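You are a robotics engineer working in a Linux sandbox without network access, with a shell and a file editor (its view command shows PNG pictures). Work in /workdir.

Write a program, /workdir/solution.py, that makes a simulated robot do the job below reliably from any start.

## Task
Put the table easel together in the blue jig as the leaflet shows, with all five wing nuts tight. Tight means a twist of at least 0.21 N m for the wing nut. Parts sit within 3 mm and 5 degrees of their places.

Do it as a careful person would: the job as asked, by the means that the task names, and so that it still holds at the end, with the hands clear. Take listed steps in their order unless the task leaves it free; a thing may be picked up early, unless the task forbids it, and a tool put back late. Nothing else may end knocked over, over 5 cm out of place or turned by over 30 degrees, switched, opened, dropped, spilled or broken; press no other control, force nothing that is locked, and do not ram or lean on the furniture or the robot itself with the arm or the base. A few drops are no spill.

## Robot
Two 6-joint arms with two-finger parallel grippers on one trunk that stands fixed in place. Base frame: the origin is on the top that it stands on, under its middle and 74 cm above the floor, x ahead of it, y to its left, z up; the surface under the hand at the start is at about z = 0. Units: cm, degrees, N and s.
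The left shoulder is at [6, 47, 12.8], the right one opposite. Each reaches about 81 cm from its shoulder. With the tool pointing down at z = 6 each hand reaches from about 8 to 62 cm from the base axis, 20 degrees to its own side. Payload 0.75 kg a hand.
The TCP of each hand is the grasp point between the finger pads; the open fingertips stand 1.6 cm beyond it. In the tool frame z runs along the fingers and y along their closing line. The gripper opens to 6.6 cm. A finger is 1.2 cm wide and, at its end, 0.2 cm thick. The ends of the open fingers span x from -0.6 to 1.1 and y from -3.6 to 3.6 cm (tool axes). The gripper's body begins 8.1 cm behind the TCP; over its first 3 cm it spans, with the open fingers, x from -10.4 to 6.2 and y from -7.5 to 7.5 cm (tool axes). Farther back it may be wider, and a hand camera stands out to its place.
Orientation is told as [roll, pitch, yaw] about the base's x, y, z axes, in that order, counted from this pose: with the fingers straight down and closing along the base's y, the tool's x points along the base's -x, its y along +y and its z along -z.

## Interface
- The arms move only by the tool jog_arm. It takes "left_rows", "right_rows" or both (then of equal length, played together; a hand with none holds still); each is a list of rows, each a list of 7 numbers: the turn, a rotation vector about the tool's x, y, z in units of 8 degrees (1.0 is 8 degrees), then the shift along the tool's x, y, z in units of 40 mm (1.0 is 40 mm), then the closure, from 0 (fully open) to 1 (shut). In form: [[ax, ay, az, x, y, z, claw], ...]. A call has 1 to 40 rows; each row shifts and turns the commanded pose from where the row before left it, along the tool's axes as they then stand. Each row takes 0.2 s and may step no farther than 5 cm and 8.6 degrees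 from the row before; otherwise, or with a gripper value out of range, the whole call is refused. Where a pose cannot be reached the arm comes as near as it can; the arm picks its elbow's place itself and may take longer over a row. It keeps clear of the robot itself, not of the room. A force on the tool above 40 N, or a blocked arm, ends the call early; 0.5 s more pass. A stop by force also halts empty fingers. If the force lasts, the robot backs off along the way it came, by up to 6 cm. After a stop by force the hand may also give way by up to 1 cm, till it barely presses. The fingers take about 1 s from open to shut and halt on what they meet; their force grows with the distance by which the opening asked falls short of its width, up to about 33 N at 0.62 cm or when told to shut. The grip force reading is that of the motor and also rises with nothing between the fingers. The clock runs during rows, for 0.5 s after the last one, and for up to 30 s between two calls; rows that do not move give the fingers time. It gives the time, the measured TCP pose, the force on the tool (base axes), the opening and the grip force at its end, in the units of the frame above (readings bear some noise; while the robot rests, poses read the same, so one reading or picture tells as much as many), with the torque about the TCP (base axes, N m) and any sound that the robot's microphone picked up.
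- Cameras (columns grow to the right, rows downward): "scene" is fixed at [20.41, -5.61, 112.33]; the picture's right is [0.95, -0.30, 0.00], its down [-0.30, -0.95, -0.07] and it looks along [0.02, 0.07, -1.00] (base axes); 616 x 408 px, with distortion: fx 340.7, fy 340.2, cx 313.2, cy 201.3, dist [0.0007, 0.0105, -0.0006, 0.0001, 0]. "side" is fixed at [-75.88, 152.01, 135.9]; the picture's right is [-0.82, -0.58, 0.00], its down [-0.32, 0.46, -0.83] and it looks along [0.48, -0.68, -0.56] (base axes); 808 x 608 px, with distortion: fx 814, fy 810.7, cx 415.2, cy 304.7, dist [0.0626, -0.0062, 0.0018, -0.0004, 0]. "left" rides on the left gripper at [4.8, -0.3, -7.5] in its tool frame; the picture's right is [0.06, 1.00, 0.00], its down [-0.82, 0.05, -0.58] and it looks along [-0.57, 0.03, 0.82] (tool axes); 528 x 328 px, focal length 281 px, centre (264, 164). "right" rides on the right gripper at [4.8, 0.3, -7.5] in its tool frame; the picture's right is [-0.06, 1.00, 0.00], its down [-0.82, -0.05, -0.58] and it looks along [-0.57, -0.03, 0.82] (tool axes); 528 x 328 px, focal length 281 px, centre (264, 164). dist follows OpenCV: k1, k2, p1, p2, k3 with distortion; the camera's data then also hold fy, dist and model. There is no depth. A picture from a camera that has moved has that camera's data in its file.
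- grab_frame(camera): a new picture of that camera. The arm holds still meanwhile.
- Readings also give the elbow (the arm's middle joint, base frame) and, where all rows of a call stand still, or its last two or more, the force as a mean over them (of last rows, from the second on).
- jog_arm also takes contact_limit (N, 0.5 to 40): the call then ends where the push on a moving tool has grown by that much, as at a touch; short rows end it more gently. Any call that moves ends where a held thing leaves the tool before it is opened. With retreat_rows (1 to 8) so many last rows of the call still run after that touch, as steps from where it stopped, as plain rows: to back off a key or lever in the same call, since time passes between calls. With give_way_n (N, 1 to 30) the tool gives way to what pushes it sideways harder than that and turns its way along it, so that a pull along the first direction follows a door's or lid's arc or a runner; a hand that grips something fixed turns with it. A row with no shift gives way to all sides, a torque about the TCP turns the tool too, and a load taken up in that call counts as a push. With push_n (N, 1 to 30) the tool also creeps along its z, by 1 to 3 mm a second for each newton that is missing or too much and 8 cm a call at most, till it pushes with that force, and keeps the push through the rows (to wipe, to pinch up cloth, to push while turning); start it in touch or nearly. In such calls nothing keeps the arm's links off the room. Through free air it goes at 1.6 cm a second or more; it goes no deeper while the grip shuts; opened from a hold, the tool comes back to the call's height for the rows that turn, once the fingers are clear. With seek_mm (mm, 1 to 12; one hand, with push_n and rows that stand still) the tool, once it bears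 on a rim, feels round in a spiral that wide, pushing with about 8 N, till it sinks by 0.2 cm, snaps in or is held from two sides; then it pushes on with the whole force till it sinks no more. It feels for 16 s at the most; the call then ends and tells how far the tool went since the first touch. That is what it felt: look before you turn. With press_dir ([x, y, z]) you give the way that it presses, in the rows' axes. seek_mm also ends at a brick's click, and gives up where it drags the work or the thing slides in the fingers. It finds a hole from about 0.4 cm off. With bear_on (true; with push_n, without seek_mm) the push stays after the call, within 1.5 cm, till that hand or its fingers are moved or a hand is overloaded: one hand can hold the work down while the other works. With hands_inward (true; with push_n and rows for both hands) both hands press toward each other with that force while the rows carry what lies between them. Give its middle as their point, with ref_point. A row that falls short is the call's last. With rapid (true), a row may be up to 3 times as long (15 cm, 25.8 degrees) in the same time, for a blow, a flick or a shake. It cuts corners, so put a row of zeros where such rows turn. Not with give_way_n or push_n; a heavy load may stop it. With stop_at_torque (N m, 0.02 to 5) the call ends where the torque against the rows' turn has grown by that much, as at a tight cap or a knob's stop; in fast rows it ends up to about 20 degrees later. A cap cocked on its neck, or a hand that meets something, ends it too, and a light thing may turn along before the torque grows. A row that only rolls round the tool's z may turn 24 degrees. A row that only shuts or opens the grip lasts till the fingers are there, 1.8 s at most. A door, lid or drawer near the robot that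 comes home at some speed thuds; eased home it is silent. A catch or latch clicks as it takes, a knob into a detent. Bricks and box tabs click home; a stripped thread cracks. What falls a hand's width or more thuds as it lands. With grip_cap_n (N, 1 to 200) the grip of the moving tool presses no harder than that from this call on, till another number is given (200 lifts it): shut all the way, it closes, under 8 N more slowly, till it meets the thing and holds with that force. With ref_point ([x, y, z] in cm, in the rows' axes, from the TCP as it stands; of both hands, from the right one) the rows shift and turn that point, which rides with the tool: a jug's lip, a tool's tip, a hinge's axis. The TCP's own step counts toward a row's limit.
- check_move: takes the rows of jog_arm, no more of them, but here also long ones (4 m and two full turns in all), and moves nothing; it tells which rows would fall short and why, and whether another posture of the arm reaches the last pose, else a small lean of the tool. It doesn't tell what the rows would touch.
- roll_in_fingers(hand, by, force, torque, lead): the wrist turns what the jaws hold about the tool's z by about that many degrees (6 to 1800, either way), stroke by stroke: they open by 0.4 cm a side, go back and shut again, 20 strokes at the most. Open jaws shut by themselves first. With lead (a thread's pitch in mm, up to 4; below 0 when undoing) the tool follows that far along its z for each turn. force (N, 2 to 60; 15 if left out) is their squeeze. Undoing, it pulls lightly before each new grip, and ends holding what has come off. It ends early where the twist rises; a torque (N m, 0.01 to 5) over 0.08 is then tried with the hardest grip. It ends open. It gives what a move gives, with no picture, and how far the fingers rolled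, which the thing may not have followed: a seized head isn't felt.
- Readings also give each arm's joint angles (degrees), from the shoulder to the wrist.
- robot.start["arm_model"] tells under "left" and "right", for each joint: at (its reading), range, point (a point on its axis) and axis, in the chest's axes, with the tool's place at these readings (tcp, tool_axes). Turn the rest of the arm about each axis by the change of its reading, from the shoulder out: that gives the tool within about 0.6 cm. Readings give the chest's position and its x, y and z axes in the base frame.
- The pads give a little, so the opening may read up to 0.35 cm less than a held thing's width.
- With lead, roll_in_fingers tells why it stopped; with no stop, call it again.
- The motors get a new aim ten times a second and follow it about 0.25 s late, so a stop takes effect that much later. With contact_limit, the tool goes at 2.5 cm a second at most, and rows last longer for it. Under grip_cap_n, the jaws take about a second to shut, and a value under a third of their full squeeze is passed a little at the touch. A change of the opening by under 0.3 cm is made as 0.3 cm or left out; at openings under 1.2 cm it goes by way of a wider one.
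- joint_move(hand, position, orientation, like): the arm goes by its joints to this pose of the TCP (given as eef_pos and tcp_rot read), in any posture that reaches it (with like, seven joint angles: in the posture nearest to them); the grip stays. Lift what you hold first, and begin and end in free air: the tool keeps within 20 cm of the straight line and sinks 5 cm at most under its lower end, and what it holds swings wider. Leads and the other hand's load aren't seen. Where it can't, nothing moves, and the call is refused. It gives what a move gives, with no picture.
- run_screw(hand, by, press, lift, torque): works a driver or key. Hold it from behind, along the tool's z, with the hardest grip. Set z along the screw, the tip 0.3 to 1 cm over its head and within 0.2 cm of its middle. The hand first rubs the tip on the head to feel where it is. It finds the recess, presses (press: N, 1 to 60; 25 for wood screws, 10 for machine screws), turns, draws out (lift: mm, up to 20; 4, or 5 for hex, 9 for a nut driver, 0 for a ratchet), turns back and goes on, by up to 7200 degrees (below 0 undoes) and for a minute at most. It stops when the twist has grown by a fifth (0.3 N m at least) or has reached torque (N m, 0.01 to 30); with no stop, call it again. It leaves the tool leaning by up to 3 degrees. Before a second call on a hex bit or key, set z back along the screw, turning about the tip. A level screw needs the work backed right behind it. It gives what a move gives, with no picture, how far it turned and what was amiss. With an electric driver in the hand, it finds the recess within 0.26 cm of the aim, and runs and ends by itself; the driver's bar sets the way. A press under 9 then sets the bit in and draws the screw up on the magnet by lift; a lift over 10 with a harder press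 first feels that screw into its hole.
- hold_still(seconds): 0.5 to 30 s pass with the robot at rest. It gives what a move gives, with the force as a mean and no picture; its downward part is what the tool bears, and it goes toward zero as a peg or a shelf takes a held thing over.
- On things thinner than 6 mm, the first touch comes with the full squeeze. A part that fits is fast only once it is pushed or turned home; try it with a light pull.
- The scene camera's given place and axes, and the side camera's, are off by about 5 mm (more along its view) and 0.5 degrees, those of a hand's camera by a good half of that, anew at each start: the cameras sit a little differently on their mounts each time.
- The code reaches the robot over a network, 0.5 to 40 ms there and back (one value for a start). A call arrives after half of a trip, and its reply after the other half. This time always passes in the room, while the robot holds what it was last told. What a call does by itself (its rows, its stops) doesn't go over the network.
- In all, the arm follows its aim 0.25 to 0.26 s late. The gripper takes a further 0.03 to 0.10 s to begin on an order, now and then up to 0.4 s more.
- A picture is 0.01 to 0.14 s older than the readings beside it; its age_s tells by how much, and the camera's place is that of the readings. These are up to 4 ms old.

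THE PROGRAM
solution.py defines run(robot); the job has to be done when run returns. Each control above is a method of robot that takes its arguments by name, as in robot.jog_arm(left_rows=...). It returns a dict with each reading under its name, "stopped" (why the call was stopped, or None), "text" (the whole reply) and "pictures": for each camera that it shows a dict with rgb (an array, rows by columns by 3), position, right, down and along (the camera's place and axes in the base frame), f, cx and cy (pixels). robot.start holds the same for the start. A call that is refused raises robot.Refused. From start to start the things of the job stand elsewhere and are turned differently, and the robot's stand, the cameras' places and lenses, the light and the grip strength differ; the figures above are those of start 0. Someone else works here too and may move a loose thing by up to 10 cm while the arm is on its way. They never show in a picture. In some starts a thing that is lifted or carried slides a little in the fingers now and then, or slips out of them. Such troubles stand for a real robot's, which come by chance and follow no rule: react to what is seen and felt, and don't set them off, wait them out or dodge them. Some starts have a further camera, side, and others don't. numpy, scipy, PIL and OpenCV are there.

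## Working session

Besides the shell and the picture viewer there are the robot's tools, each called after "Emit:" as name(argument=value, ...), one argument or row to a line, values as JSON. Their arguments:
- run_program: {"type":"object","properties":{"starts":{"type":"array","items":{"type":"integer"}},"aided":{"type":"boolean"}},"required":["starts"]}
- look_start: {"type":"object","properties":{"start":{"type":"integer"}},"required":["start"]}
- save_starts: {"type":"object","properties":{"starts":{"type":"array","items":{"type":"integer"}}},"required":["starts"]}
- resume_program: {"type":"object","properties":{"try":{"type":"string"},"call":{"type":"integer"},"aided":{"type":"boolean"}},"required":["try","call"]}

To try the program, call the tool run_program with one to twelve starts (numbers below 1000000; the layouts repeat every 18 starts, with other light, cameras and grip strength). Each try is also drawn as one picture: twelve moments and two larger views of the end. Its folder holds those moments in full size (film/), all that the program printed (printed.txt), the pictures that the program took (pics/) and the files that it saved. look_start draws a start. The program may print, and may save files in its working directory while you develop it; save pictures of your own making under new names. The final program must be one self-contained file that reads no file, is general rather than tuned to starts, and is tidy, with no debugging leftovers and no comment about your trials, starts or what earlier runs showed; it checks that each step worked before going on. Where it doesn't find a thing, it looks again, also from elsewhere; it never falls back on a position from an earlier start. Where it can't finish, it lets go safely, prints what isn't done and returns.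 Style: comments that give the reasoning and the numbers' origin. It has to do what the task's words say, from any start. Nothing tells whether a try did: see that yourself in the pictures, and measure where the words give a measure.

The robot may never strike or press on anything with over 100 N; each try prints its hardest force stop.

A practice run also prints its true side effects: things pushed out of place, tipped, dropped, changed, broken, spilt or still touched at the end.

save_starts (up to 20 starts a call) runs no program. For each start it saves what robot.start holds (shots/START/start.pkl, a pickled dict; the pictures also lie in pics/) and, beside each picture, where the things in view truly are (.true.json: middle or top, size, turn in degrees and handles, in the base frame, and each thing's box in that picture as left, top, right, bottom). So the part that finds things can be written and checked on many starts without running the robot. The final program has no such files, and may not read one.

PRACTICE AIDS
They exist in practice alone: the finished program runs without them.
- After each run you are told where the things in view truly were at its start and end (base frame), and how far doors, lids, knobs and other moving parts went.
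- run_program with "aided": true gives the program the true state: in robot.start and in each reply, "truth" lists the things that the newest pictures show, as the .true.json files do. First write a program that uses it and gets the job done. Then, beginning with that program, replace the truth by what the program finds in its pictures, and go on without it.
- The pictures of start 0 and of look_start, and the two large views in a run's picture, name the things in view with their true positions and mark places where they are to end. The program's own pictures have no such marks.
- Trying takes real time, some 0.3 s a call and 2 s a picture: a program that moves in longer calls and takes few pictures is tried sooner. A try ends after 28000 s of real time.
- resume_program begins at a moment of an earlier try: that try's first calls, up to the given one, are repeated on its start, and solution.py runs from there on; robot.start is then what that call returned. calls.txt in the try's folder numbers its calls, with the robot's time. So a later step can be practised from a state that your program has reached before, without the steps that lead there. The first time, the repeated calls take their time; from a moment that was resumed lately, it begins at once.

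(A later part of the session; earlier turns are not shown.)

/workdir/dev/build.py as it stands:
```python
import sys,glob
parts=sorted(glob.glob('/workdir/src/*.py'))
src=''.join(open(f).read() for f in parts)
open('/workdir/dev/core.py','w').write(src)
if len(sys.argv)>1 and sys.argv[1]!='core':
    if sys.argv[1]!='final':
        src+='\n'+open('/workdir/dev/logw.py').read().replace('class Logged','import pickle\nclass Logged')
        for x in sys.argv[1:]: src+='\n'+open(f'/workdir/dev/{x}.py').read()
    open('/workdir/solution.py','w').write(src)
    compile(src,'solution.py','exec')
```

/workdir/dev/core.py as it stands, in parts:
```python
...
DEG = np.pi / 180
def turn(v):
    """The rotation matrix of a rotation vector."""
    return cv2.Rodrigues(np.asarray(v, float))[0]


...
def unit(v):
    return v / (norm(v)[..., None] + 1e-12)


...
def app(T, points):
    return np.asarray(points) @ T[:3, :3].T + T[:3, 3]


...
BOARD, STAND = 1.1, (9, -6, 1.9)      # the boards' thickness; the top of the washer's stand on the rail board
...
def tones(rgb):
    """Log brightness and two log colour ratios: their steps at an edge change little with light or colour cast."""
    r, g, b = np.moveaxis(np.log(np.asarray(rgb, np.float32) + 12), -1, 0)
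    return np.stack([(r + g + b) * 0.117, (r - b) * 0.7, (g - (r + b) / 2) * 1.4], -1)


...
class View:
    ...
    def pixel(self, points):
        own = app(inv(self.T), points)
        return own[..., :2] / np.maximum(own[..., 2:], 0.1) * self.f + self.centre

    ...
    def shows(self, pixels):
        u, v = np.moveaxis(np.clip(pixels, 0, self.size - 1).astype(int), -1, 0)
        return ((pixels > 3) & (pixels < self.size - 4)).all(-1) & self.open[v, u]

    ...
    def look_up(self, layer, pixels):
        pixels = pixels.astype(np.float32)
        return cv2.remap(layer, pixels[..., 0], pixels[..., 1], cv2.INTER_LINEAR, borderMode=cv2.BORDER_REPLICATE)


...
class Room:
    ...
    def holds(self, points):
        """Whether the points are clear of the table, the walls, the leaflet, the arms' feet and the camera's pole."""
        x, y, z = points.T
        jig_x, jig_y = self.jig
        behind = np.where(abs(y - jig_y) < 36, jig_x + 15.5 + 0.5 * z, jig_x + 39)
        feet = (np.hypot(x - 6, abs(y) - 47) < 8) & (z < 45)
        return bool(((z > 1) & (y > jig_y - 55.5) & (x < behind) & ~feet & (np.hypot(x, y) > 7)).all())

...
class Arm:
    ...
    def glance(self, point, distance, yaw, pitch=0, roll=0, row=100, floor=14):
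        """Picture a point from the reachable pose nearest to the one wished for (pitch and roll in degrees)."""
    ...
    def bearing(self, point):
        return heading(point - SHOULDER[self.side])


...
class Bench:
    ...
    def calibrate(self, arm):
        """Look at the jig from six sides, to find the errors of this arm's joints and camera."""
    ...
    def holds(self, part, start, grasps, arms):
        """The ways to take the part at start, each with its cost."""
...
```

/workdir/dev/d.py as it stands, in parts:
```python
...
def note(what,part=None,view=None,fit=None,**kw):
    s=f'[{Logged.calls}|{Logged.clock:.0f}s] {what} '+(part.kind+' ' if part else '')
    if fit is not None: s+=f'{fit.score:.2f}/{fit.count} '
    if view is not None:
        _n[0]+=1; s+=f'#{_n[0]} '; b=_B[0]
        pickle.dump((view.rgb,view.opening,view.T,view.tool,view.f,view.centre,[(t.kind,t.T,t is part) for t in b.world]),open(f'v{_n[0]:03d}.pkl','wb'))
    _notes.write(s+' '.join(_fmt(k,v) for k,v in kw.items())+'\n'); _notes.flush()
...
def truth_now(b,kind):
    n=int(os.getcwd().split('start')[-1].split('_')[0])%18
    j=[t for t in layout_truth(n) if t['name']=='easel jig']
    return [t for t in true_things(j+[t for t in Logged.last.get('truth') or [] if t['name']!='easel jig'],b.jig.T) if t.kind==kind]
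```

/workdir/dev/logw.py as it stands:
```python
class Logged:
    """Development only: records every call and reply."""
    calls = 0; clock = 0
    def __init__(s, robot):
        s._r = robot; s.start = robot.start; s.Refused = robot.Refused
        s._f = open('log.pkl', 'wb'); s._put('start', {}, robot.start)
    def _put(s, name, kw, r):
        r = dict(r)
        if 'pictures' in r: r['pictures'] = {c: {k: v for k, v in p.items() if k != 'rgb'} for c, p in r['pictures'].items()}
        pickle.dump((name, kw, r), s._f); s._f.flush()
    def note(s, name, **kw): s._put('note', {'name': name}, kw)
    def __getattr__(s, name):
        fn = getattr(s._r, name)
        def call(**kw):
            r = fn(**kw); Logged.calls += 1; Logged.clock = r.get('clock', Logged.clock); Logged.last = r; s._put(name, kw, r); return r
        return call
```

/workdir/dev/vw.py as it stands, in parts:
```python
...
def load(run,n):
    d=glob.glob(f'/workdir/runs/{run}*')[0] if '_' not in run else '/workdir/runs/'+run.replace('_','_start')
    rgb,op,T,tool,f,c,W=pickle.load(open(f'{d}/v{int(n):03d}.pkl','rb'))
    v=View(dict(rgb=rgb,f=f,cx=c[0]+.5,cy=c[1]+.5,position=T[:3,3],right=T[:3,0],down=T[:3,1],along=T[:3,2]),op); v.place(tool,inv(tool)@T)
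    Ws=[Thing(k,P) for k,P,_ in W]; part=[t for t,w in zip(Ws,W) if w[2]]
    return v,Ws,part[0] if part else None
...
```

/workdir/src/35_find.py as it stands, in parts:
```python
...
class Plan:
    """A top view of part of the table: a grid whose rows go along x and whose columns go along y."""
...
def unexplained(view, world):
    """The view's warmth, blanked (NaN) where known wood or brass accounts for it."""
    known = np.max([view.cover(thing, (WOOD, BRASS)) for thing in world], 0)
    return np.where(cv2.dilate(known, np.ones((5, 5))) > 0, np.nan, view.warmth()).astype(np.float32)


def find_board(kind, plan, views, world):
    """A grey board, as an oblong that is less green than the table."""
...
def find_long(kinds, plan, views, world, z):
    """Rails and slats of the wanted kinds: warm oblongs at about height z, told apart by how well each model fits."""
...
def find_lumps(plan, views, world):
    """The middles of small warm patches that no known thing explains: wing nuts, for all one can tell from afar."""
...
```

```bash
cd /workdir && cat runs/021_start11/notes.txt | cut -c1-190; cat runs/021_start11/printed.txt | head -40
```

```text
[3|450s] open #1 st=None p=-0.03,-0.35,-0.08 F=0.30,-0.30,0.40 M=-0.02 op=4.44 q5=143.75 lag=0.06 tr=[21.5,-10.8,7.5]y-76.0t0
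[8|457s] stroke #2 st=None p=-0.13,-0.19,-0.12 F=-1.90,-3.40,-0.80 M=0.06 op=1.52 q5=139.57 lag=0.43 tr=[21.5,-10.8,7.5]y143.0t0
[13|466s] stroke st=None p=-0.10,-0.06,-0.00 F=-1.90,-5.10,-0.30 M=0.07 op=1.52 q5=139.64 lag=0.36 tr=
[18|474s] stroke st=None p=0.06,-0.14,-0.09 F=0.60,-0.80,2.00 M=0.08 op=1.40 q5=139.54 lag=0.46 tr=
[24|483s] stroke #3 st=None p=0.05,-0.16,-0.10 F=-1.40,-5.70,0.10 M=0.08 op=1.46 q5=139.88 lag=0.12 tr=[21.5,-10.7,7.3]y-40.0t0
[29|491s] stroke st=None p=0.05,-0.05,-0.06 F=-1.30,-4.20,-0.60 M=0.06 op=1.52 q5=139.75 lag=0.25 tr=
[34|500s] stroke st=None p=-0.07,-0.02,-0.02 F=-1.00,-4.30,0.20 M=-0.01 op=1.50 q5=140.18 lag=-0.18 tr=
[40|509s] stroke #4 st=None p=0.13,-0.07,-0.02 F=-1.10,-6.20,1.20 M=0.05 op=1.40 q5=139.64 lag=0.36 tr=[21.6,-10.7,7.2]y136.0t1
[45|518s] stroke st=None p=0.06,0.04,-0.02 F=0.80,1.20,0.50 M=0.03 op=1.60 q5=140.09 lag=-0.09 tr=
[50|527s] stroke st=None p=0.07,0.01,0.00 F=2.00,3.80,1.40 M=0.05 op=1.46 q5=139.99 lag=0.01 tr=
[56|536s] stroke #5 st=None p=0.03,-0.10,-0.05 F=-0.50,-2.00,-2.00 M=-0.03 op=1.48 q5=139.94 lag=0.06 tr=[21.5,-10.7,7.0]y-42.0t0
[62|544s] stroke #6 st=stopped in row 10 (right hand): the torque grew by the amount asked; the commanded pose is now the measured one p=0.08,-0.07,-0.02 F=0.10,0.10,0.80 M=-0.06 op=1.32 q5=
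[62|544s] CHECKPOINT seated 
[67|550s] regrip #7 st=None p=0.08,-0.11,-0.01 F=-0.30,-4.20,-0.50 M=-0.03 op=1.52 q5=-98.60 lag=0.64 tr=[21.5,-10.7,7.0]y177.0t0
[69|551s] creep #8 st=None p=0.08,-0.10,-0.00 F=0.10,0.10,0.70 M=0.05 op=1.52 q5=-94.55 lag=0.59 tr=[21.5,-10.7,7.0]y177.0t0
[70|552s] creep st=None p=0.08,-0.10,-0.00 F=-0.60,-1.30,0.50 M=0.02 op=1.52 q5=-90.70 lag=0.74 tr=
[71|553s] creep st=None p=0.08,-0.10,-0.00 F=-0.10,-0.10,-1.30 M=0.03 op=1.52 q5=-86.55 lag=0.60 tr=
[73|553s] creep #9 st=None p=0.08,-0.07,-0.00 F=0.60,0.70,0.20 M=0.06 op=1.52 q5=-82.59 lag=0.63 tr=[21.5,-10.7,7.0]y177.0t0
[74|554s] creep st=None p=0.07,0.01,0.01 F=2.90,5.80,1.40 M=0.08 op=1.54 q5=-78.83 lag=0.87 tr=
[75|556s] creep st=None p=0.02,-0.04,0.01 F=1.00,1.40,0.80 M=-0.01 op=1.76 q5=-74.29 lag=0.33 tr=
[77|556s] creep #10 st=None p=0.02,0.06,0.01 F=1.10,5.50,1.00 M=0.18 op=1.64 q5=-71.94 lag=1.98 tr=[21.4,-10.7,7.0]y177.0t0
[78|558s] creep st=None p=-0.01,0.09,0.02 F=-1.40,-1.30,0.00 M=0.28 op=1.68 q5=-68.19 lag=2.23 tr=
[79|558s] creep st=None p=-0.01,0.09,0.02 F=-2.10,-3.50,0.50 M=0.48 op=1.70 q5=-65.78 lag=3.82 tr=
[81|559s] creep #11 st=None p=-0.02,0.09,0.02 F=-1.00,-2.70,-0.40 M=0.58 op=1.70 q5=-61.68 lag=3.72 tr=[21.4,-10.8,7.0]y172.0t1
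[82|560s] creep st=None p=-0.02,0.08,0.02 F=2.70,4.50,-0.50 M=0.55 op=1.72 q5=-58.32 lag=4.36 tr=
[83|561s] creep st=None p=-0.01,0.08,0.02 F=3.90,4.90,3.80 M=0.68 op=1.72 q5=-54.62 lag=4.66 tr=
[85|562s] creep #12 st=None p=-0.02,0.08,0.02 F=1.10,-0.80,0.10 M=0.70 op=1.72 q5=-50.47 lag=4.51 tr=[21.4,-10.7,7.0]y161.0t1
[86|562s] creep st=None p=-0.01,0.07,0.02 F=2.20,4.10,0.80 M=0.86 op=1.72 q5=-47.29 lag=5.33 tr=
[87|563s] creep st=None p=-0.01,0.06,0.02 F=3.80,5.40,3.10 M=0.77 op=1.74 q5=-43.64 lag=5.68 tr=
[89|564s] creep #13 st=None p=-0.00,0.05,0.01 F=4.00,7.00,4.90 M=0.83 op=1.76 q5=-39.88 lag=5.92 tr=[21.4,-10.7,7.0]y151.0t1
[90|565s] creep st=None p=-0.02,0.04,0.02 F=1.70,-0.40,0.50 M=0.87 op=1.76 q5=-35.90 lag=5.94 tr=
[91|566s] creep st=None p=-0.00,0.03,0.02 F=2.20,3.60,1.80 M=1.04 op=1.76 q5=-32.83 lag=6.87 tr=
[93|566s] creep #14 st=None p=-0.00,0.02,0.02 F=3.90,5.20,3.90 M=1.00 op=1.78 q5=-28.71 lag=6.75 tr=[21.3,-10.7,7.0]y141.0t1
[94|567s] creep st=None p=-0.00,0.01,0.02 F=4.10,4.40,4.10 M=1.08 op=1.78 q5=-25.11 lag=7.15 tr=
[95|568s] creep st=None p=-0.00,0.01,-0.02 F=3.60,5.00,4.60 M=1.13 op=1.78 q5=-21.44 lag=7.48 tr=
[97|569s] creep #15 st=None p=-0.00,0.00,-0.01 F=3.80,4.80,3.60 M=1.12 op=1.80 q5=-17.76 lag=7.80 tr=[21.3,-10.7,7.0]y130.0t1
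[98|569s] creep st=None p=-0.00,0.00,-0.01 F=1.70,1.00,3.10 M=1.21 op=1.80 q5=-13.99 lag=8.03 tr=
[99|570s] creep st=None p=0.01,0.01,-0.02 F=4.90,4.90,1.80 M=1.18 op=1.86 q5=-9.94 lag=7.98 tr=
[100|570s] last #16 st=None p=0.01,0.01,-0.02 F=4.90,4.90,1.80 M=1.18 op=1.86 q5=-9.94 lag=7.98 tr=[21.4,-10.7,7.0]y124.0t1
[100|570s] end real=170.59
taken
```

```bash
cd /workdir
python - <<'E'
import json,glob,pickle
for n in range(18):
    T={}
    for f in glob.glob(f'shots/{n}/pics/000_*.true.json'):
        for t in json.load(open(f))['things']: T[t['name'],tuple(t['centre'])]=t
    if n==7:
        for t in pickle.load(open('dev/truth7.pkl','rb')): T[t['name'],tuple(t['centre'])]=t
    b=[t for t in T.values() if t['name']=='rail board']
    print(n,'B',b and (b[0]['centre'][:2],b[0]['yaw']),' '.join(f"({t['centre'][0]:.0f},{t['centre'][1]:.0f},{t['centre'][2]})y{t['yaw']:.0f}t{t['tilt']}" for t in T.values() if t['name']=='wing nut'))
E
```

```text
0 B ([33.0, -34.1], -90.0) (18,-38,0.5)y-100t115 (27,-46,0.9)y-134t74 (41,-26,1.6)y7t115 (33,-46,1.0)y153t64 (46,-35,1.6)y20t123
1 B ([33.0, -34.1], -90.0) (16,-36,0.5)y141t115 (46,-33,1.6)y-51t115 (26,-43,1.6)y-43t115 (45,-46,0.9)y94t88 (44,-26,1.6)y-22t115
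2 B ([38.0, -39.1], -90.0) (20,-34,0.5)y-169t115 (50,-52,0.9)y-148t0 (48,-41,1.6)y-179t115 (29,-43,1.6)y-114t115 (49,-24,0.5)y32t115
3 B ([38.5, -37.8], -91.0) (22,-33,0.5)y76t115 (51,-48,1.6)y-36t115 (32,-46,1.6)y-74t115 (39,-44,1.6)y-19t115 (51,-35,1.6)y-20t115
4 B ([38.0, -34.1], -90.0) (23,-27,0.9)y55t75 (37,-38,1.6)y10t115 (38,-44,1.6)y52t115 (43,-45,1.4)y67t139 (47,-44,1.6)y106t115
5 B ([32.1, -34.2], -94.0) (13,-36,0.5)y-159t115 (36,-43,1.6)y62t115 (26,-39,1.6)y-174t115 (45,-44,1.6)y-50t115 (24,-44,1.6)y-118t115
6 B ([33.9, -34.3], -89.0) (20,-37,1.6)y-55t122 (38,-37,1.6)y-159t115 (34,-44,1.6)y-55t115 (47,-32,1.6)y45t123 (39,-42,1.6)y-47t115
7 B ([39.3, -38.7], -92.0) (20,-32,0.5)y-93t115 (29,-44,1.6)y-154t115 (30,-49,1.6)y157t115 (44,-48,1.6)y165t115 (39,-47,1.6)y117t115
8 B ([33.2, -33.8], -85.0) (18,-35,0.9)y50t75 (24,-45,1.6)y23t118 (41,-43,1.6)y-158t115 (46,-38,1.6)y-110t115 (28,-36,1.6)y-34t115
9 B ([28.0, -39.1], -90.0) (16,-36,1.6)y94t115 (34,-42,1.6)y63t115 (32,-48,1.6)y-110t115 (24,-42,1.6)y-119t115 (39,-41,1.6)y126t115
10 B ([28.0, -39.1], -90.0) (13,-34,0.9)y74t0 (24,-49,1.6)y167t115 (40,-40,1.6)y-151t115 (33,-42,1.6)y166t115 (19,-32,1.6)y-107t115
11 B ([33.2, -31.4], -89.0) (18,-36,0.9)y86t0 (26,-38,1.6)y159t115 (33,-37,1.6)y129t115 (36,-42,1.6)y68t119 (40,-32,1.6)y85t115
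12 B ([33.1, -35.0], -82.0) (14,-34,0.5)y89t115 (29,-37,1.6)y144t115 (35,-37,1.6)y-39t115 (40,-36,1.6)y-27t115 (45,-36,1.6)y-146t115
13 B ([37.4, -35.3], -90.0) (24,-33,1.6)y-46t119 (29,-39,1.6)y108t115 (50,-44,1.6)y-114t115 (51,-34,1.6)y-137t115 (42,-37,1.6)y15t115
14 B ([28.0, -39.1], -90.0) (10,-32,0.5)y-41t115 (18,-47,1.6)y44t115 (39,-50,1.6)y-69t118 (24,-48,1.6)y-128t115 (17,-26,0.9)y5t0
15 B ([38.0, -31.9], -88.0) (23,-29,1.0)y102t62 (46,-33,1.6)y33t115 (30,-28,1.6)y133t115 (28,-43,1.6)y28t120 (42,-44,0.8)y114t81
16 B ([38.2, -39.3], -89.0) (18,-41,0.5)y55t115 (35,-47,1.6)y105t115 (29,-26,0.9)y-9t0 (43,-49,1.6)y-37t115 (49,-35,1.6)y-26t115
17 B ([37.1, -32.2], -90.0) (18,-33,0.5)y175t115 (28,-45,0.5)y17t115 (33,-35,2.0)y-50t0 (37,-41,2.0)y-30t0 (51,-30,1.6)y-126t115
```

```bash
cd /workdir && cat >> src/35_find.py <<'E'


def nut_turns(step=15):
    """Evenly spread turns of a wing nut: every direction of its axis, and half a turn about that axis."""
    turns = []
    for tilt in np.r_[0, 115, np.arange(step, 181, step)] * DEG:      # it lies on its side at 115 degrees
        count = max(1, round(360 / step * np.sin(tilt)))
        turns += [turn(Z * yaw) @ turn(X * tilt) @ turn(Z * spin)
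                  for yaw in np.arange(count) * 2 * np.pi / count for spin in np.arange(0, 180, step) * DEG]
    return np.array(turns)


NUT_TURNS = nut_turns()


class Window:
    """A view's warmth round a point, resampled square to the line of sight: +1 for warm, -1 for not, 0 for unknown."""
    CELL, HALF, PLAY = 0.08, 24, 14

    def __init__(self, view, point, world):
        self.view, ray = view, unit(point - view.T[:3, 3])
        across = unit(np.cross(view.T[:3, 1], ray))
        self.axes = np.array([across, np.cross(ray, across)])
        reach = self.HALF + self.PLAY
        pixels = view.pixel(point + np.moveaxis(np.mgrid[-reach:reach + 1, -reach:reach + 1][::-1], 0, -1) @ self.axes * self.CELL)
        self.signed = np.nan_to_num(2 * view.look_up(unexplained(view, world), pixels) - 1) * view.shows(pixels)

    def match(self, shape, R):
        """The area (cm2) by which the shape's silhouette is more warm than not at its best shift, and that shift."""
        mask = np.zeros((2 * self.HALF + 1,) * 2, np.float32)
        for solid in shape.solids:
            outline = ((solid.corners - shape.middle) @ (self.axes @ R).T / self.CELL + self.HALF) * 8
            cv2.fillConvexPoly(mask, cv2.convexHull(outline.astype(np.int32)), 1, shift=3)
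        _, best, _, at = cv2.minMaxLoc(cv2.matchTemplate(self.signed, mask, cv2.TM_CCORR))
        return best * self.CELL ** 2, (np.array(at) - self.PLAY) * self.CELL
E
cat > dev/e5.py <<'E'
def main(b,robot):
    a=b.right; b.calibrate(a); jx,jy=b.jig.T[:2,3]
    vs=[a.glance((jx+1+6*(-1)**k,jy-y,2),38,-(-90)*DEG,12,0,row=60) for k,y in enumerate((24,31,38,45))]
    c=np.median([np.median(v.tones[v.open,1]) for v in vs])
    for v in vs: v.cast=c
    P=Plan((6,jy-57),(jx+28,jy-8),.25)
    b.boards.append(find_board('rail board',P,vs,b.world)); b.loose+=find_long(['ledge','head rail'],P,vs,b.world,2.0)
    out=[]
    for peak,p,_ in find_lumps(P,vs,b.world):
        if peak<.3 or not b.room.holds(p[None]+Z*2): continue
        try:
            V=[a.glance(p,15,a.bearing(p)+s*DEG,5,row=70,floor=10) for s in ((-45,45) if len(out)%2 else (45,-45))]
        except Trouble as e: note('cannot',e=str(e),p=p); continue
        for v in V: note('nutview',None,v,p=p,peak=peak)
        out.append((p,peak,_n[0],[(t.T) for t in truth_now(b,'nut')]))
        pickle.dump((c,out),open('nuts.pkl','wb'))
    p=app(b.boards[0].T,STAND)
    for s in (-45,45): note('washerview',None,a.glance(p,15,a.bearing(p)+s*DEG,5,row=70,floor=10),p=p,tr=[t.T[:3,3] for t in truth_now(b,'washer')])
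E
python dev/build.py d e5
```

```text
(no output)
```

Emit:
run_program(
  starts=[0,4,6,8,14,15,17,1],
  aided=true,
)

```text
start 0: the program ran to its end; ended at 72 s after 46 calls; force stops 0; side effects: none; picture: runs/022_start0/film.png
truly, at the start (base frame, cm): picture ledge middle [27.0, -21.9, 3.7], turned -154.0 degrees; head rail middle [33.0, -31.3, 3.0], turned 0.0 degrees; easel leg middle [32.0, 42.7, 1.7], turned -88.0 degrees; easel leg middle [32.3, 37.1, 1.7], turned -88.0 degrees; easel mast middle [32.6, 31.5, 1.7], turned -88.0 degrees; hinged prop middle [44.9, 27.3, 1.5], turned -68.0 degrees; thick washer middle [42.0, -40.1, 2.1], turned -90.0 degrees; wing nut middle [17.5, -38.3, 0.5], turned -100.0 degrees; wing nut middle [26.6, -46.2, 0.9], turned -134.0 degrees; wing nut middle [40.6, -26.4, 1.6], turned 7.0 degrees; wing nut middle [32.8, -46.0, 1.0], turned 153.0 degrees; wing nut middle [46.3, -34.8, 1.6], turned 20.0 degrees; easel jig middle [30.5, -1.6, 2.4], turned -90.0 degrees; rail board middle [33.0, -34.1, 1.0], turned -90.0 degrees; prop leg middle [33.6, 22.8, 1.6], turned to 0.0 degrees (shut 0.0, open 30.0); easel leaflet middle [61.5, -10.7, 13.3], turned -91.0 degrees
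truly, at the end (base frame, cm): picture ledge middle [27.0, -21.9, 3.7], turned -154.0 degrees; head rail middle [33.0, -31.3, 3.0], turned 0.0 degrees; easel leg middle [32.0, 42.7, 1.7], turned -88.0 degrees; easel leg middle [32.3, 37.1, 1.7], turned -88.0 degrees; easel mast middle [32.6, 31.5, 1.7], turned -88.0 degrees; hinged prop middle [44.9, 27.3, 1.5], turned -68.0 degrees; thick washer middle [42.0, -40.1, 2.1], turned -90.0 degrees; wing nut middle [17.5, -38.3, 0.5], turned -100.0 degrees; wing nut middle [26.6, -46.2, 0.9], turned -134.0 degrees; wing nut middle [40.6, -26.4, 1.6], turned 7.0 degrees; wing nut middle [32.8, -46.0, 1.0], turned 153.0 degrees; wing nut middle [46.3, -34.8, 1.6], turned 20.0 degrees; rail board middle [33.0, -34.1, 1.0], turned -90.0 degrees; leg board middle [32.4, 34.3, 0.6], turned -88.0 degrees; prop leg middle [33.6, 22.8, 1.6], turned to 0.0 degrees (shut 0.0, open 30.0); easel leaflet middle [61.5, -10.7, 13.3], turned -91.0 degrees
truly, parts that move: prop leg turns from 0 (shut) to 30 (open) degrees: 0 at the start, 0 to 0 on the way, 0 at the end

start 4: the program ran to its end; ended at 72 s after 46 calls; force stops 0; side effects: none; picture: runs/022_start4/film.png
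truly, at the start (base frame, cm): picture ledge middle [35.3, -20.1, 2.7], turned 1.0 degrees; head rail middle [51.9, -28.6, 3.0], turned -16.0 degrees; easel leg middle [34.5, 36.8, 1.7], turned 91.0 degrees; easel leg middle [35.9, 31.0, 1.7], turned -83.0 degrees; easel mast middle [36.7, 25.4, 1.7], turned -83.0 degrees; hinged prop middle [42.6, 21.7, 1.5], turned 98.0 degrees; thick washer middle [47.0, -40.1, 2.1], turned -90.0 degrees; wing nut middle [23.2, -27.1, 0.9], turned 55.0 degrees; wing nut middle [37.4, -37.5, 1.6], turned 10.0 degrees; wing nut middle [38.1, -44.1, 1.6], turned 52.0 degrees; wing nut middle [43.3, -45.3, 1.4], turned 67.0 degrees; wing nut middle [46.8, -44.2, 1.6], turned 106.0 degrees; easel jig middle [35.5, -1.6, 2.4], turned -90.0 degrees; rail board middle [38.0, -34.1, 1.0], turned -90.0 degrees; leg board middle [36.3, 28.2, 0.6], turned -83.0 degrees; easel leaflet middle [64.6, -0.9, 13.3], turned -91.0 degrees
truly, at the end (base frame, cm): picture ledge middle [35.3, -20.1, 2.7], turned 1.0 degrees; head rail middle [51.9, -28.6, 3.0], turned -16.0 degrees; easel leg middle [34.5, 36.8, 1.7], turned 91.0 degrees; easel leg middle [35.9, 31.0, 1.7], turned -83.0 degrees; easel mast middle [36.7, 25.4, 1.7], turned -83.0 degrees; hinged prop middle [42.6, 21.7, 1.5], turned 98.0 degrees; thick washer middle [47.0, -40.1, 2.1], turned -90.0 degrees; wing nut middle [23.2, -27.1, 0.9], turned 55.0 degrees; wing nut middle [37.4, -37.5, 1.6], turned 10.0 degrees; wing nut middle [38.1, -44.1, 1.6], turned 52.0 degrees; wing nut middle [43.3, -45.3, 1.4], turned 67.0 degrees; wing nut middle [46.8, -44.2, 1.6], turned 106.0 degrees; rail board middle [38.0, -34.1, 1.0], turned -90.0 degrees; leg board middle [36.3, 28.2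, 0.6], turned -83.0 degrees; prop leg middle [54.6, 23.5, 1.6], turned to 0.0 degrees (shut 0.0, open 30.0); easel jig middle [35.5, -1.6, 2.4], turned -90.0 degrees
truly, parts that move: prop leg turns from 0 (shut) to 30 (open) degrees: 0 at the start, 0 to 0 on the way, 0 at the end

start 6: the program ran to its end; ended at 65 s after 42 calls; force stops 0; side effects: none; picture: runs/022_start6/film.png
truly, at the start (base frame, cm): picture ledge middle [34.0, -20.2, 2.7], turned -3.0 degrees; head rail middle [24.1, -28.1, 3.0], turned 174.0 degrees; easel leg middle [33.3, 39.4, 1.7], turned -92.0 degrees; easel leg middle [33.0, 33.8, 1.7], turned -92.0 degrees; easel mast middle [32.9, 28.2, 1.7], turned -92.0 degrees; hinged prop middle [36.8, 20.0, 1.7], turned -84.0 degrees; thick washer middle [43.0, -40.2, 2.1], turned -89.0 degrees; wing nut middle [20.5, -36.9, 1.6], turned -55.0 degrees; wing nut middle [37.9, -37.2, 1.6], turned -159.0 degrees; wing nut middle [33.6, -43.5, 1.6], turned -55.0 degrees; wing nut middle [47.3, -31.8, 1.6], turned 45.0 degrees; wing nut middle [39.2, -42.0, 1.6], turned -47.0 degrees; easel jig middle [30.5, -1.6, 2.4], turned -90.0 degrees; prop leg middle [24.7, 18.8, 1.3], turned to 0.0 degrees (shut 0.0, open 30.0); rail board middle [33.9, -34.3, 1.0], turned -89.0 degrees; easel leaflet middle [61.3, -6.5, 13.3], turned -89.0 degrees
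truly, at the end (base frame, cm): picture ledge middle [34.0, -20.2, 2.7], turned -3.0 degrees; head rail middle [24.1, -28.1, 3.0], turned 174.0 degrees; easel leg middle [33.3, 39.4, 1.7], turned -92.0 degrees; easel leg middle [33.0, 33.8, 1.7], turned -92.0 degrees; easel mast middle [32.9, 28.2, 1.7], turned -92.0 degrees; hinged prop middle [36.8, 20.0, 1.7], turned -84.0 degrees; thick washer middle [43.0, -40.2, 2.1], turned -89.0 degrees; wing nut middle [20.5, -36.9, 1.6], turned -55.0 degrees; wing nut middle [37.9, -37.2, 1.6], turned -159.0 degrees; wing nut middle [33.6, -43.5, 1.6], turned -55.0 degrees; wing nut middle [47.3, -31.8, 1.6], turned 45.0 degrees; wing nut middle [39.2, -42.0, 1.6], turned -47.0 degrees; rail board middle [33.9, -34.3, 1.0], turned -89.0 degrees; leg board middle [33.0, 31.0, 0.6], turned -92.0 degrees; prop leg middle [24.7, 18.8, 1.3], turned to 0.0 degrees (shut 0.0, open 30.0); easel leaflet middle [61.3, -6.5, 13.3], turned -89.0 degrees
truly, parts that move: prop leg turns from 0 (shut) to 30 (open) degrees: 0 at the start, 0 to 0 on the way, 0 at the end

start 8: the program ran to its end; ended at 74 s after 46 calls; force stops 0; side effects: none; picture: runs/022_start8/film.png
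truly, at the start (base frame, cm): picture ledge middle [32.5, -25.8, 3.8], turned 5.0 degrees; head rail middle [32.9, -31.0, 3.0], turned 5.0 degrees; easel leg middle [31.9, 39.9, 1.7], turned -89.0 degrees; easel leg middle [32.1, 34.3, 1.7], turned -89.0 degrees; easel mast middle [32.3, 28.7, 1.7], turned -89.0 degrees; hinged prop middle [42.3, 23.3, 1.5], turned -89.0 degrees; thick washer middle [42.6, -39.0, 2.1], turned -85.0 degrees; wing nut middle [18.5, -34.9, 0.9], turned 50.0 degrees; wing nut middle [24.5, -45.3, 1.6], turned 23.0 degrees; wing nut middle [40.7, -42.7, 1.6], turned -158.0 degrees; wing nut middle [46.5, -37.6, 1.6], turned -110.0 degrees; wing nut middle [28.1, -35.7, 1.6], turned -34.0 degrees; easel jig middle [30.5, -1.6, 2.4], turned -90.0 degrees; rail board middle [33.2, -33.8, 1.0], turned -85.0 degrees; prop leg middle [30.2, 23.1, 1.6], turned to 0.0 degrees (shut 0.0, open 30.0); easel leaflet middle [60.9, -1.1, 13.3], turned -91.0 degrees
truly, at the end (base frame, cm): picture ledge middle [32.5, -25.8, 3.8], turned 5.0 degrees; head rail middle [32.9, -31.0, 3.0], turned 5.0 degrees; easel leg middle [31.9, 39.9, 1.7], turned -89.0 degrees; easel leg middle [32.1, 34.3, 1.7], turned -89.0 degrees; easel mast middle [32.3, 28.7, 1.7], turned -89.0 degrees; hinged prop middle [42.3, 23.3, 1.5], turned -89.0 degrees; thick washer middle [42.6, -39.0, 2.1], turned -85.0 degrees; wing nut middle [18.5, -34.9, 0.9], turned 50.0 degrees; wing nut middle [24.5, -45.3, 1.6], turned 23.0 degrees; wing nut middle [40.7, -42.7, 1.6], turned -158.0 degrees; wing nut middle [46.5, -37.6, 1.6], turned -110.0 degrees; wing nut middle [28.1, -35.7, 1.6], turned -34.0 degrees; rail board middle [33.2, -33.8, 1.0], turned -85.0 degrees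; leg board middle [32.2, 31.5, 0.6], turned -89.0 degrees; prop leg middle [30.2, 23.1, 1.6], turned to 0.0 degrees (shut 0.0, open 30.0); blue team shirt middle [60.4, 37.0, 3.1], its own corners (two of the hem, then the upper outer ends) [[63.6, 38.2, 0.9], [61.0, 38.8, 0.1], [54.6, 45.7, 0.1], [63.1, 27.1, 0.2]], the middle of its top edge [56.0, 35.4, 0.2], 21% lying open
truly, parts that move: prop leg turns from 0 (shut) to 30 (open) degrees: 0 at the start, 0 to 0 on the way, 0 at the end

start 14: the program ran to its end; ended at 72 s after 43 calls; force stops 0; side effects: none; picture: runs/022_start14/film.png
truly, at the start (base frame, cm): picture ledge middle [28.0, -31.1, 3.8], turned 0.0 degrees; head rail middle [28.0, -36.3, 3.0], turned 0.0 degrees; easel leg middle [25.1, 37.4, 1.7], turned -88.0 degrees; easel leg middle [25.4, 31.8, 1.7], turned -88.0 degrees; easel mast middle [25.7, 26.3, 1.7], turned -88.0 degrees; hinged prop middle [35.8, 21.1, 1.5], turned -88.0 degrees; thick washer middle [37.0, -45.1, 2.1], turned -90.0 degrees; wing nut middle [10.1, -31.9, 0.5], turned -41.0 degrees; wing nut middle [18.5, -46.9, 1.6], turned 44.0 degrees; wing nut middle [39.3, -49.7, 1.6], turned -69.0 degrees; wing nut middle [24.1, -48.3, 1.6], turned -128.0 degrees; wing nut middle [17.4, -25.8, 0.9], turned 5.0 degrees; rail board middle [28.0, -39.1, 1.0], turned -90.0 degrees; blue team shirt middle [55.4, 32.1, 3.1], its own corners (two of the hem, then the upper outer ends) [[58.6, 33.2, 0.9], [56.0, 33.9, 0.1], [49.6, 40.7, 0.1], [58.1, 22.1, 0.2]], the middle of its top edge [51.0, 30.4, 0.2], 21% lying open; leg board middle [25.5, 29.0, 0.6], turned -88.0 degrees; prop leg middle [23.7, 20.6, 1.6], turned to 0.0 degrees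 (shut 0.0, open 30.0)
truly, at the end (base frame, cm): picture ledge middle [28.0, -31.1, 3.8], turned 0.0 degrees; head rail middle [28.0, -36.3, 3.0], turned 0.0 degrees; easel leg middle [25.1, 37.4, 1.7], turned -88.0 degrees; easel leg middle [25.4, 31.8, 1.7], turned -88.0 degrees; easel mast middle [25.7, 26.3, 1.7], turned -88.0 degrees; hinged prop middle [35.8, 21.1, 1.5], turned -88.0 degrees; thick washer middle [37.0, -45.1, 2.1], turned -90.0 degrees; wing nut middle [10.1, -31.9, 0.5], turned -41.0 degrees; wing nut middle [18.5, -46.9, 1.6], turned 44.0 degrees; wing nut middle [39.3, -49.7, 1.6], turned -69.0 degrees; wing nut middle [24.1, -48.3, 1.6], turned -128.0 degrees; wing nut middle [17.4, -25.8, 0.9], turned 5.0 degrees; rail board middle [28.0, -39.1, 1.0], turned -90.0 degrees; leg board middle [25.5, 29.0, 0.6], turned -88.0 degrees; prop leg middle [23.7, 20.6, 1.6], turned to 0.0 degrees (shut 0.0, open 30.0); blue team shirt middle [55.4, 32.1, 3.1], its own corners (two of the hem, then the upper outer ends) [[58.6, 33.2, 0.9], [56.0, 33.9, 0.1], [49.6, 40.7, 0.1], [58.1, 22.1, 0.2]], the middle of its top edge [51.0, 30.4, 0.2], 21% lying open
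truly, parts that move: prop leg turns from 0 (shut) to 30 (open) degrees: 0 at the start, 0 to 0 on the way, 0 at the end

start 15: the program ran to its end; ended at 71 s after 46 calls; force stops 0; side effects: none; picture: runs/022_start15/film.png
truly, at the start (base frame, cm): picture ledge middle [37.7, -23.9, 3.8], turned 2.0 degrees; head rail middle [45.0, -27.3, 3.0], turned 0.0 degrees; easel leg middle [34.8, 39.7, 1.7], turned -91.0 degrees; easel leg middle [34.7, 34.1, 1.7], turned -91.0 degrees; easel mast middle [34.6, 28.5, 1.7], turned -91.0 degrees; hinged prop middle [37.5, 23.0, 1.5], turned -70.0 degrees; thick washer middle [47.3, -37.5, 2.1], turned -88.0 degrees; wing nut middle [23.4, -28.7, 1.0], turned 102.0 degrees; wing nut middle [45.5, -32.7, 1.6], turned 33.0 degrees; wing nut middle [29.5, -28.5, 1.6], turned 133.0 degrees; wing nut middle [28.5, -43.2, 1.6], turned 28.0 degrees; wing nut middle [41.5, -44.1, 0.8], turned 114.0 degrees; easel jig middle [35.5, -1.6, 2.4], turned -90.0 degrees; prop leg middle [26.1, 18.9, 1.6], turned to 0.0 degrees (shut 0.0, open 30.0); rail board middle [38.0, -31.9, 1.0], turned -88.0 degrees; leg board middle [34.7, 31.3, 0.6], turned -91.0 degrees
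truly, at the end (base frame, cm): picture ledge middle [37.7, -23.9, 3.8], turned 2.0 degrees; head rail middle [45.0, -27.3, 3.0], turned 0.0 degrees; easel leg middle [34.8, 39.7, 1.7], turned -91.0 degrees; easel leg middle [34.7, 34.1, 1.7], turned -91.0 degrees; easel mast middle [34.6, 28.5, 1.7], turned -91.0 degrees; hinged prop middle [37.5, 23.0, 1.5], turned -70.0 degrees; thick washer middle [47.3, -37.5, 2.1], turned -88.0 degrees; wing nut middle [23.4, -28.7, 1.0], turned 102.0 degrees; wing nut middle [45.5, -32.7, 1.6], turned 33.0 degrees; wing nut middle [29.5, -28.5, 1.6], turned 133.0 degrees; wing nut middle [28.5, -43.2, 1.6], turned 28.0 degrees; wing nut middle [41.5, -44.1, 0.8], turned 114.0 degrees; rail board middle [38.0, -31.9, 1.0], turned -88.0 degrees; leg board middle [34.7, 31.3, 0.6], turned -91.0 degrees; prop leg middle [26.1, 18.9, 1.6], turned to 0.0 degrees (shut 0.0, open 30.0); easel leaflet middle [64.6, -3.4, 13.3], turned -89.0 degrees
truly, parts that move: prop leg turns from 0 (shut) to 30 (open) degrees: 0 at the start, 0 to 0 on the way, 0 at the end

start 17: the program ran to its end; ended at 73 s after 46 calls; force stops 0; side effects: none; picture: runs/022_start17/film.png
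truly, at the start (base frame, cm): picture ledge middle [37.1, -24.2, 3.8], turned 0.0 degrees; head rail middle [37.1, -29.4, 3.0], turned 0.0 degrees; easel leg middle [34.5, 36.0, 1.7], turned -91.0 degrees; easel leg middle [34.4, 30.4, 1.7], turned -91.0 degrees; easel mast middle [34.5, 24.8, 1.7], turned -91.0 degrees; hinged prop middle [32.4, 19.2, 1.5], turned 89.0 degrees; thick washer middle [46.2, -38.2, 2.1], turned -90.0 degrees; wing nut middle [18.1, -32.8, 0.5], turned 175.0 degrees; wing nut middle [28.3, -45.3, 0.5], turned 17.0 degrees; wing nut middle [33.2, -35.1, 2.0], turned -50.0 degrees; wing nut middle [36.6, -40.7, 2.0], turned -30.0 degrees; wing nut middle [50.6, -30.5, 1.6], turned -126.0 degrees; rail board middle [37.1, -32.2, 1.0], turned -90.0 degrees; leg board middle [34.5, 27.6, 0.6], turned -91.0 degrees; blue team shirt middle [65.4, 37.0, 3.1], its own corners (two of the hem, then the upper outer ends) [[68.6, 38.2, 0.9], [66.0, 38.8, 0.1], [59.6, 45.7, 0.1], [68.1, 27.1, 0.2]], the middle of its top edge [61.0, 35.4, 0.2], 21% lying open; prop leg middle [44.6, 19.1, 1.6], turned to 0.0 degrees (shut 0.0, open 30.0)
truly, at the end (base frame, cm): picture ledge middle [37.1, -24.2, 3.8], turned 0.0 degrees; head rail middle [37.1, -29.4, 3.0], turned 0.0 degrees; easel leg middle [34.5, 36.0, 1.7], turned -91.0 degrees; easel leg middle [34.4, 30.4, 1.7], turned -91.0 degrees; easel mast middle [34.5, 24.8, 1.7], turned -91.0 degrees; hinged prop middle [32.4, 19.2, 1.5], turned 89.0 degrees; thick washer middle [46.2, -38.2, 2.1], turned -90.0 degrees; wing nut middle [18.1, -32.8, 0.5], turned 175.0 degrees; wing nut middle [28.3, -45.3, 0.5], turned 17.0 degrees; wing nut middle [33.2, -35.1, 2.0], turned -50.0 degrees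; wing nut middle [36.6, -40.7, 2.0], turned -30.0 degrees; wing nut middle [50.6, -30.5, 1.6], turned -126.0 degrees; rail board middle [37.1, -32.2, 1.0], turned -90.0 degrees; leg board middle [34.5, 27.6, 0.6], turned -91.0 degrees; prop leg middle [44.6, 19.1, 1.6], turned to 0.0 degrees (shut 0.0, open 30.0); easel leaflet middle [64.8, -10.2, 13.3], turned -93.0 degrees
truly, parts that move: prop leg turns from 0 (shut) to 30 (open) degrees: 0 at the start, 0 to 0 on the way, 0 at the end

start 1: the program ran to its end; ended at 76 s after 46 calls; force stops 0; side effects: none; picture: runs/022_start1/film.png
truly, at the start (base frame, cm): picture ledge middle [29.9, -24.0, 3.8], turned 20.0 degrees; head rail middle [33.0, -31.3, 3.0], turned 0.0 degrees; easel leg middle [25.1, 37.2, 1.7], turned -68.0 degrees; easel leg middle [29.9, 31.2, 1.7], turned -83.0 degrees; easel mast middle [30.7, 25.7, 1.7], turned -83.0 degrees; hinged prop middle [41.2, 21.4, 1.5], turned -83.0 degrees; thick washer middle [42.0, -40.1, 2.1], turned -90.0 degrees; wing nut middle [16.4, -35.5, 0.5], turned 141.0 degrees; wing nut middle [46.2, -32.6, 1.6], turned -51.0 degrees; wing nut middle [25.7, -43.0, 1.6], turned -43.0 degrees; wing nut middle [45.0, -46.4, 0.9], turned 94.0 degrees; wing nut middle [44.2, -25.7, 1.6], turned -22.0 degrees; easel jig middle [30.5, -1.6, 2.4], turned -90.0 degrees; prop leg middle [29.2, 19.8, 1.6], turned to 0.0 degrees (shut 0.0, open 30.0); rail board middle [33.0, -34.1, 1.0], turned -90.0 degrees; easel leaflet middle [60.0, 1.3, 13.3], turned -86.0 degrees
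truly, at the end (base frame, cm): picture ledge middle [29.9, -24.0, 3.8], turned 20.0 degrees; head rail middle [35.6, -37.2, 3.0], turned -1.0 degrees; easel leg middle [25.1, 37.2, 1.7], turned -68.0 degrees; easel leg middle [29.9, 31.2, 1.7], turned -83.0 degrees; easel mast middle [30.7, 25.7, 1.7], turned -83.0 degrees; hinged prop middle [41.2, 21.4, 1.5], turned -83.0 degrees; thick washer middle [42.0, -40.1, 2.1], turned -90.0 degrees; wing nut middle [16.4, -35.5, 0.5], turned 141.0 degrees; wing nut middle [46.2, -32.6, 1.6], turned -51.0 degrees; wing nut middle [25.7, -43.0, 1.6], turned -43.0 degrees; wing nut middle [45.0, -46.4, 0.9], turned 94.0 degrees; wing nut middle [44.2, -25.7, 1.6], turned -22.0 degrees; rail board middle [33.0, -34.1, 1.0], turned -90.0 degrees; leg board middle [30.3, 28.4, 0.6], turned -83.0 degrees; prop leg middle [29.2, 19.8, 1.6], turned to 0.0 degrees (shut 0.0, open 30.0); blue team shirt middle [60.4, 37.1, 3.1], its own corners (two of the hem, then the upper outer ends) [[63.6, 38.2, 0.9], [61.0, 38.9, 0.1], [54.6, 45.7, 0.1], [63.1, 27.1, 0.2]], the middle of its top edge [56.0, 35.4, 0.2], 21% lying open
truly, parts that move: prop leg turns from 0 (shut) to 30 (open) degrees: 0 at the start, 0 to 0 on the way, 0 at the end
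```

```bash
cd /workdir && for d in runs/022_*; do echo $d $(grep -c nutview $d/notes.txt); grep -v -e guess -e nutview -e board -e washerview $d/notes.txt | tail -3 | cut -c1-200; done
```

```text
runs/022_start0 10
[46|72s] end real=89.18
runs/022_start1 10
[46|76s] end real=96.03
runs/022_start14 8
[39|65s] cannot e=the right arm was stopped: out of reach p=18.75,-46.07,1.67
[43|72s] end real=90.52
runs/022_start15 10
[46|71s] end real=100.76
runs/022_start17 10
[46|73s] end real=92.95
runs/022_start4 10
[46|72s] end real=99.58
runs/022_start6 8
[42|65s] end real=92.12
runs/022_start8 10
[46|74s] end real=101.66
```

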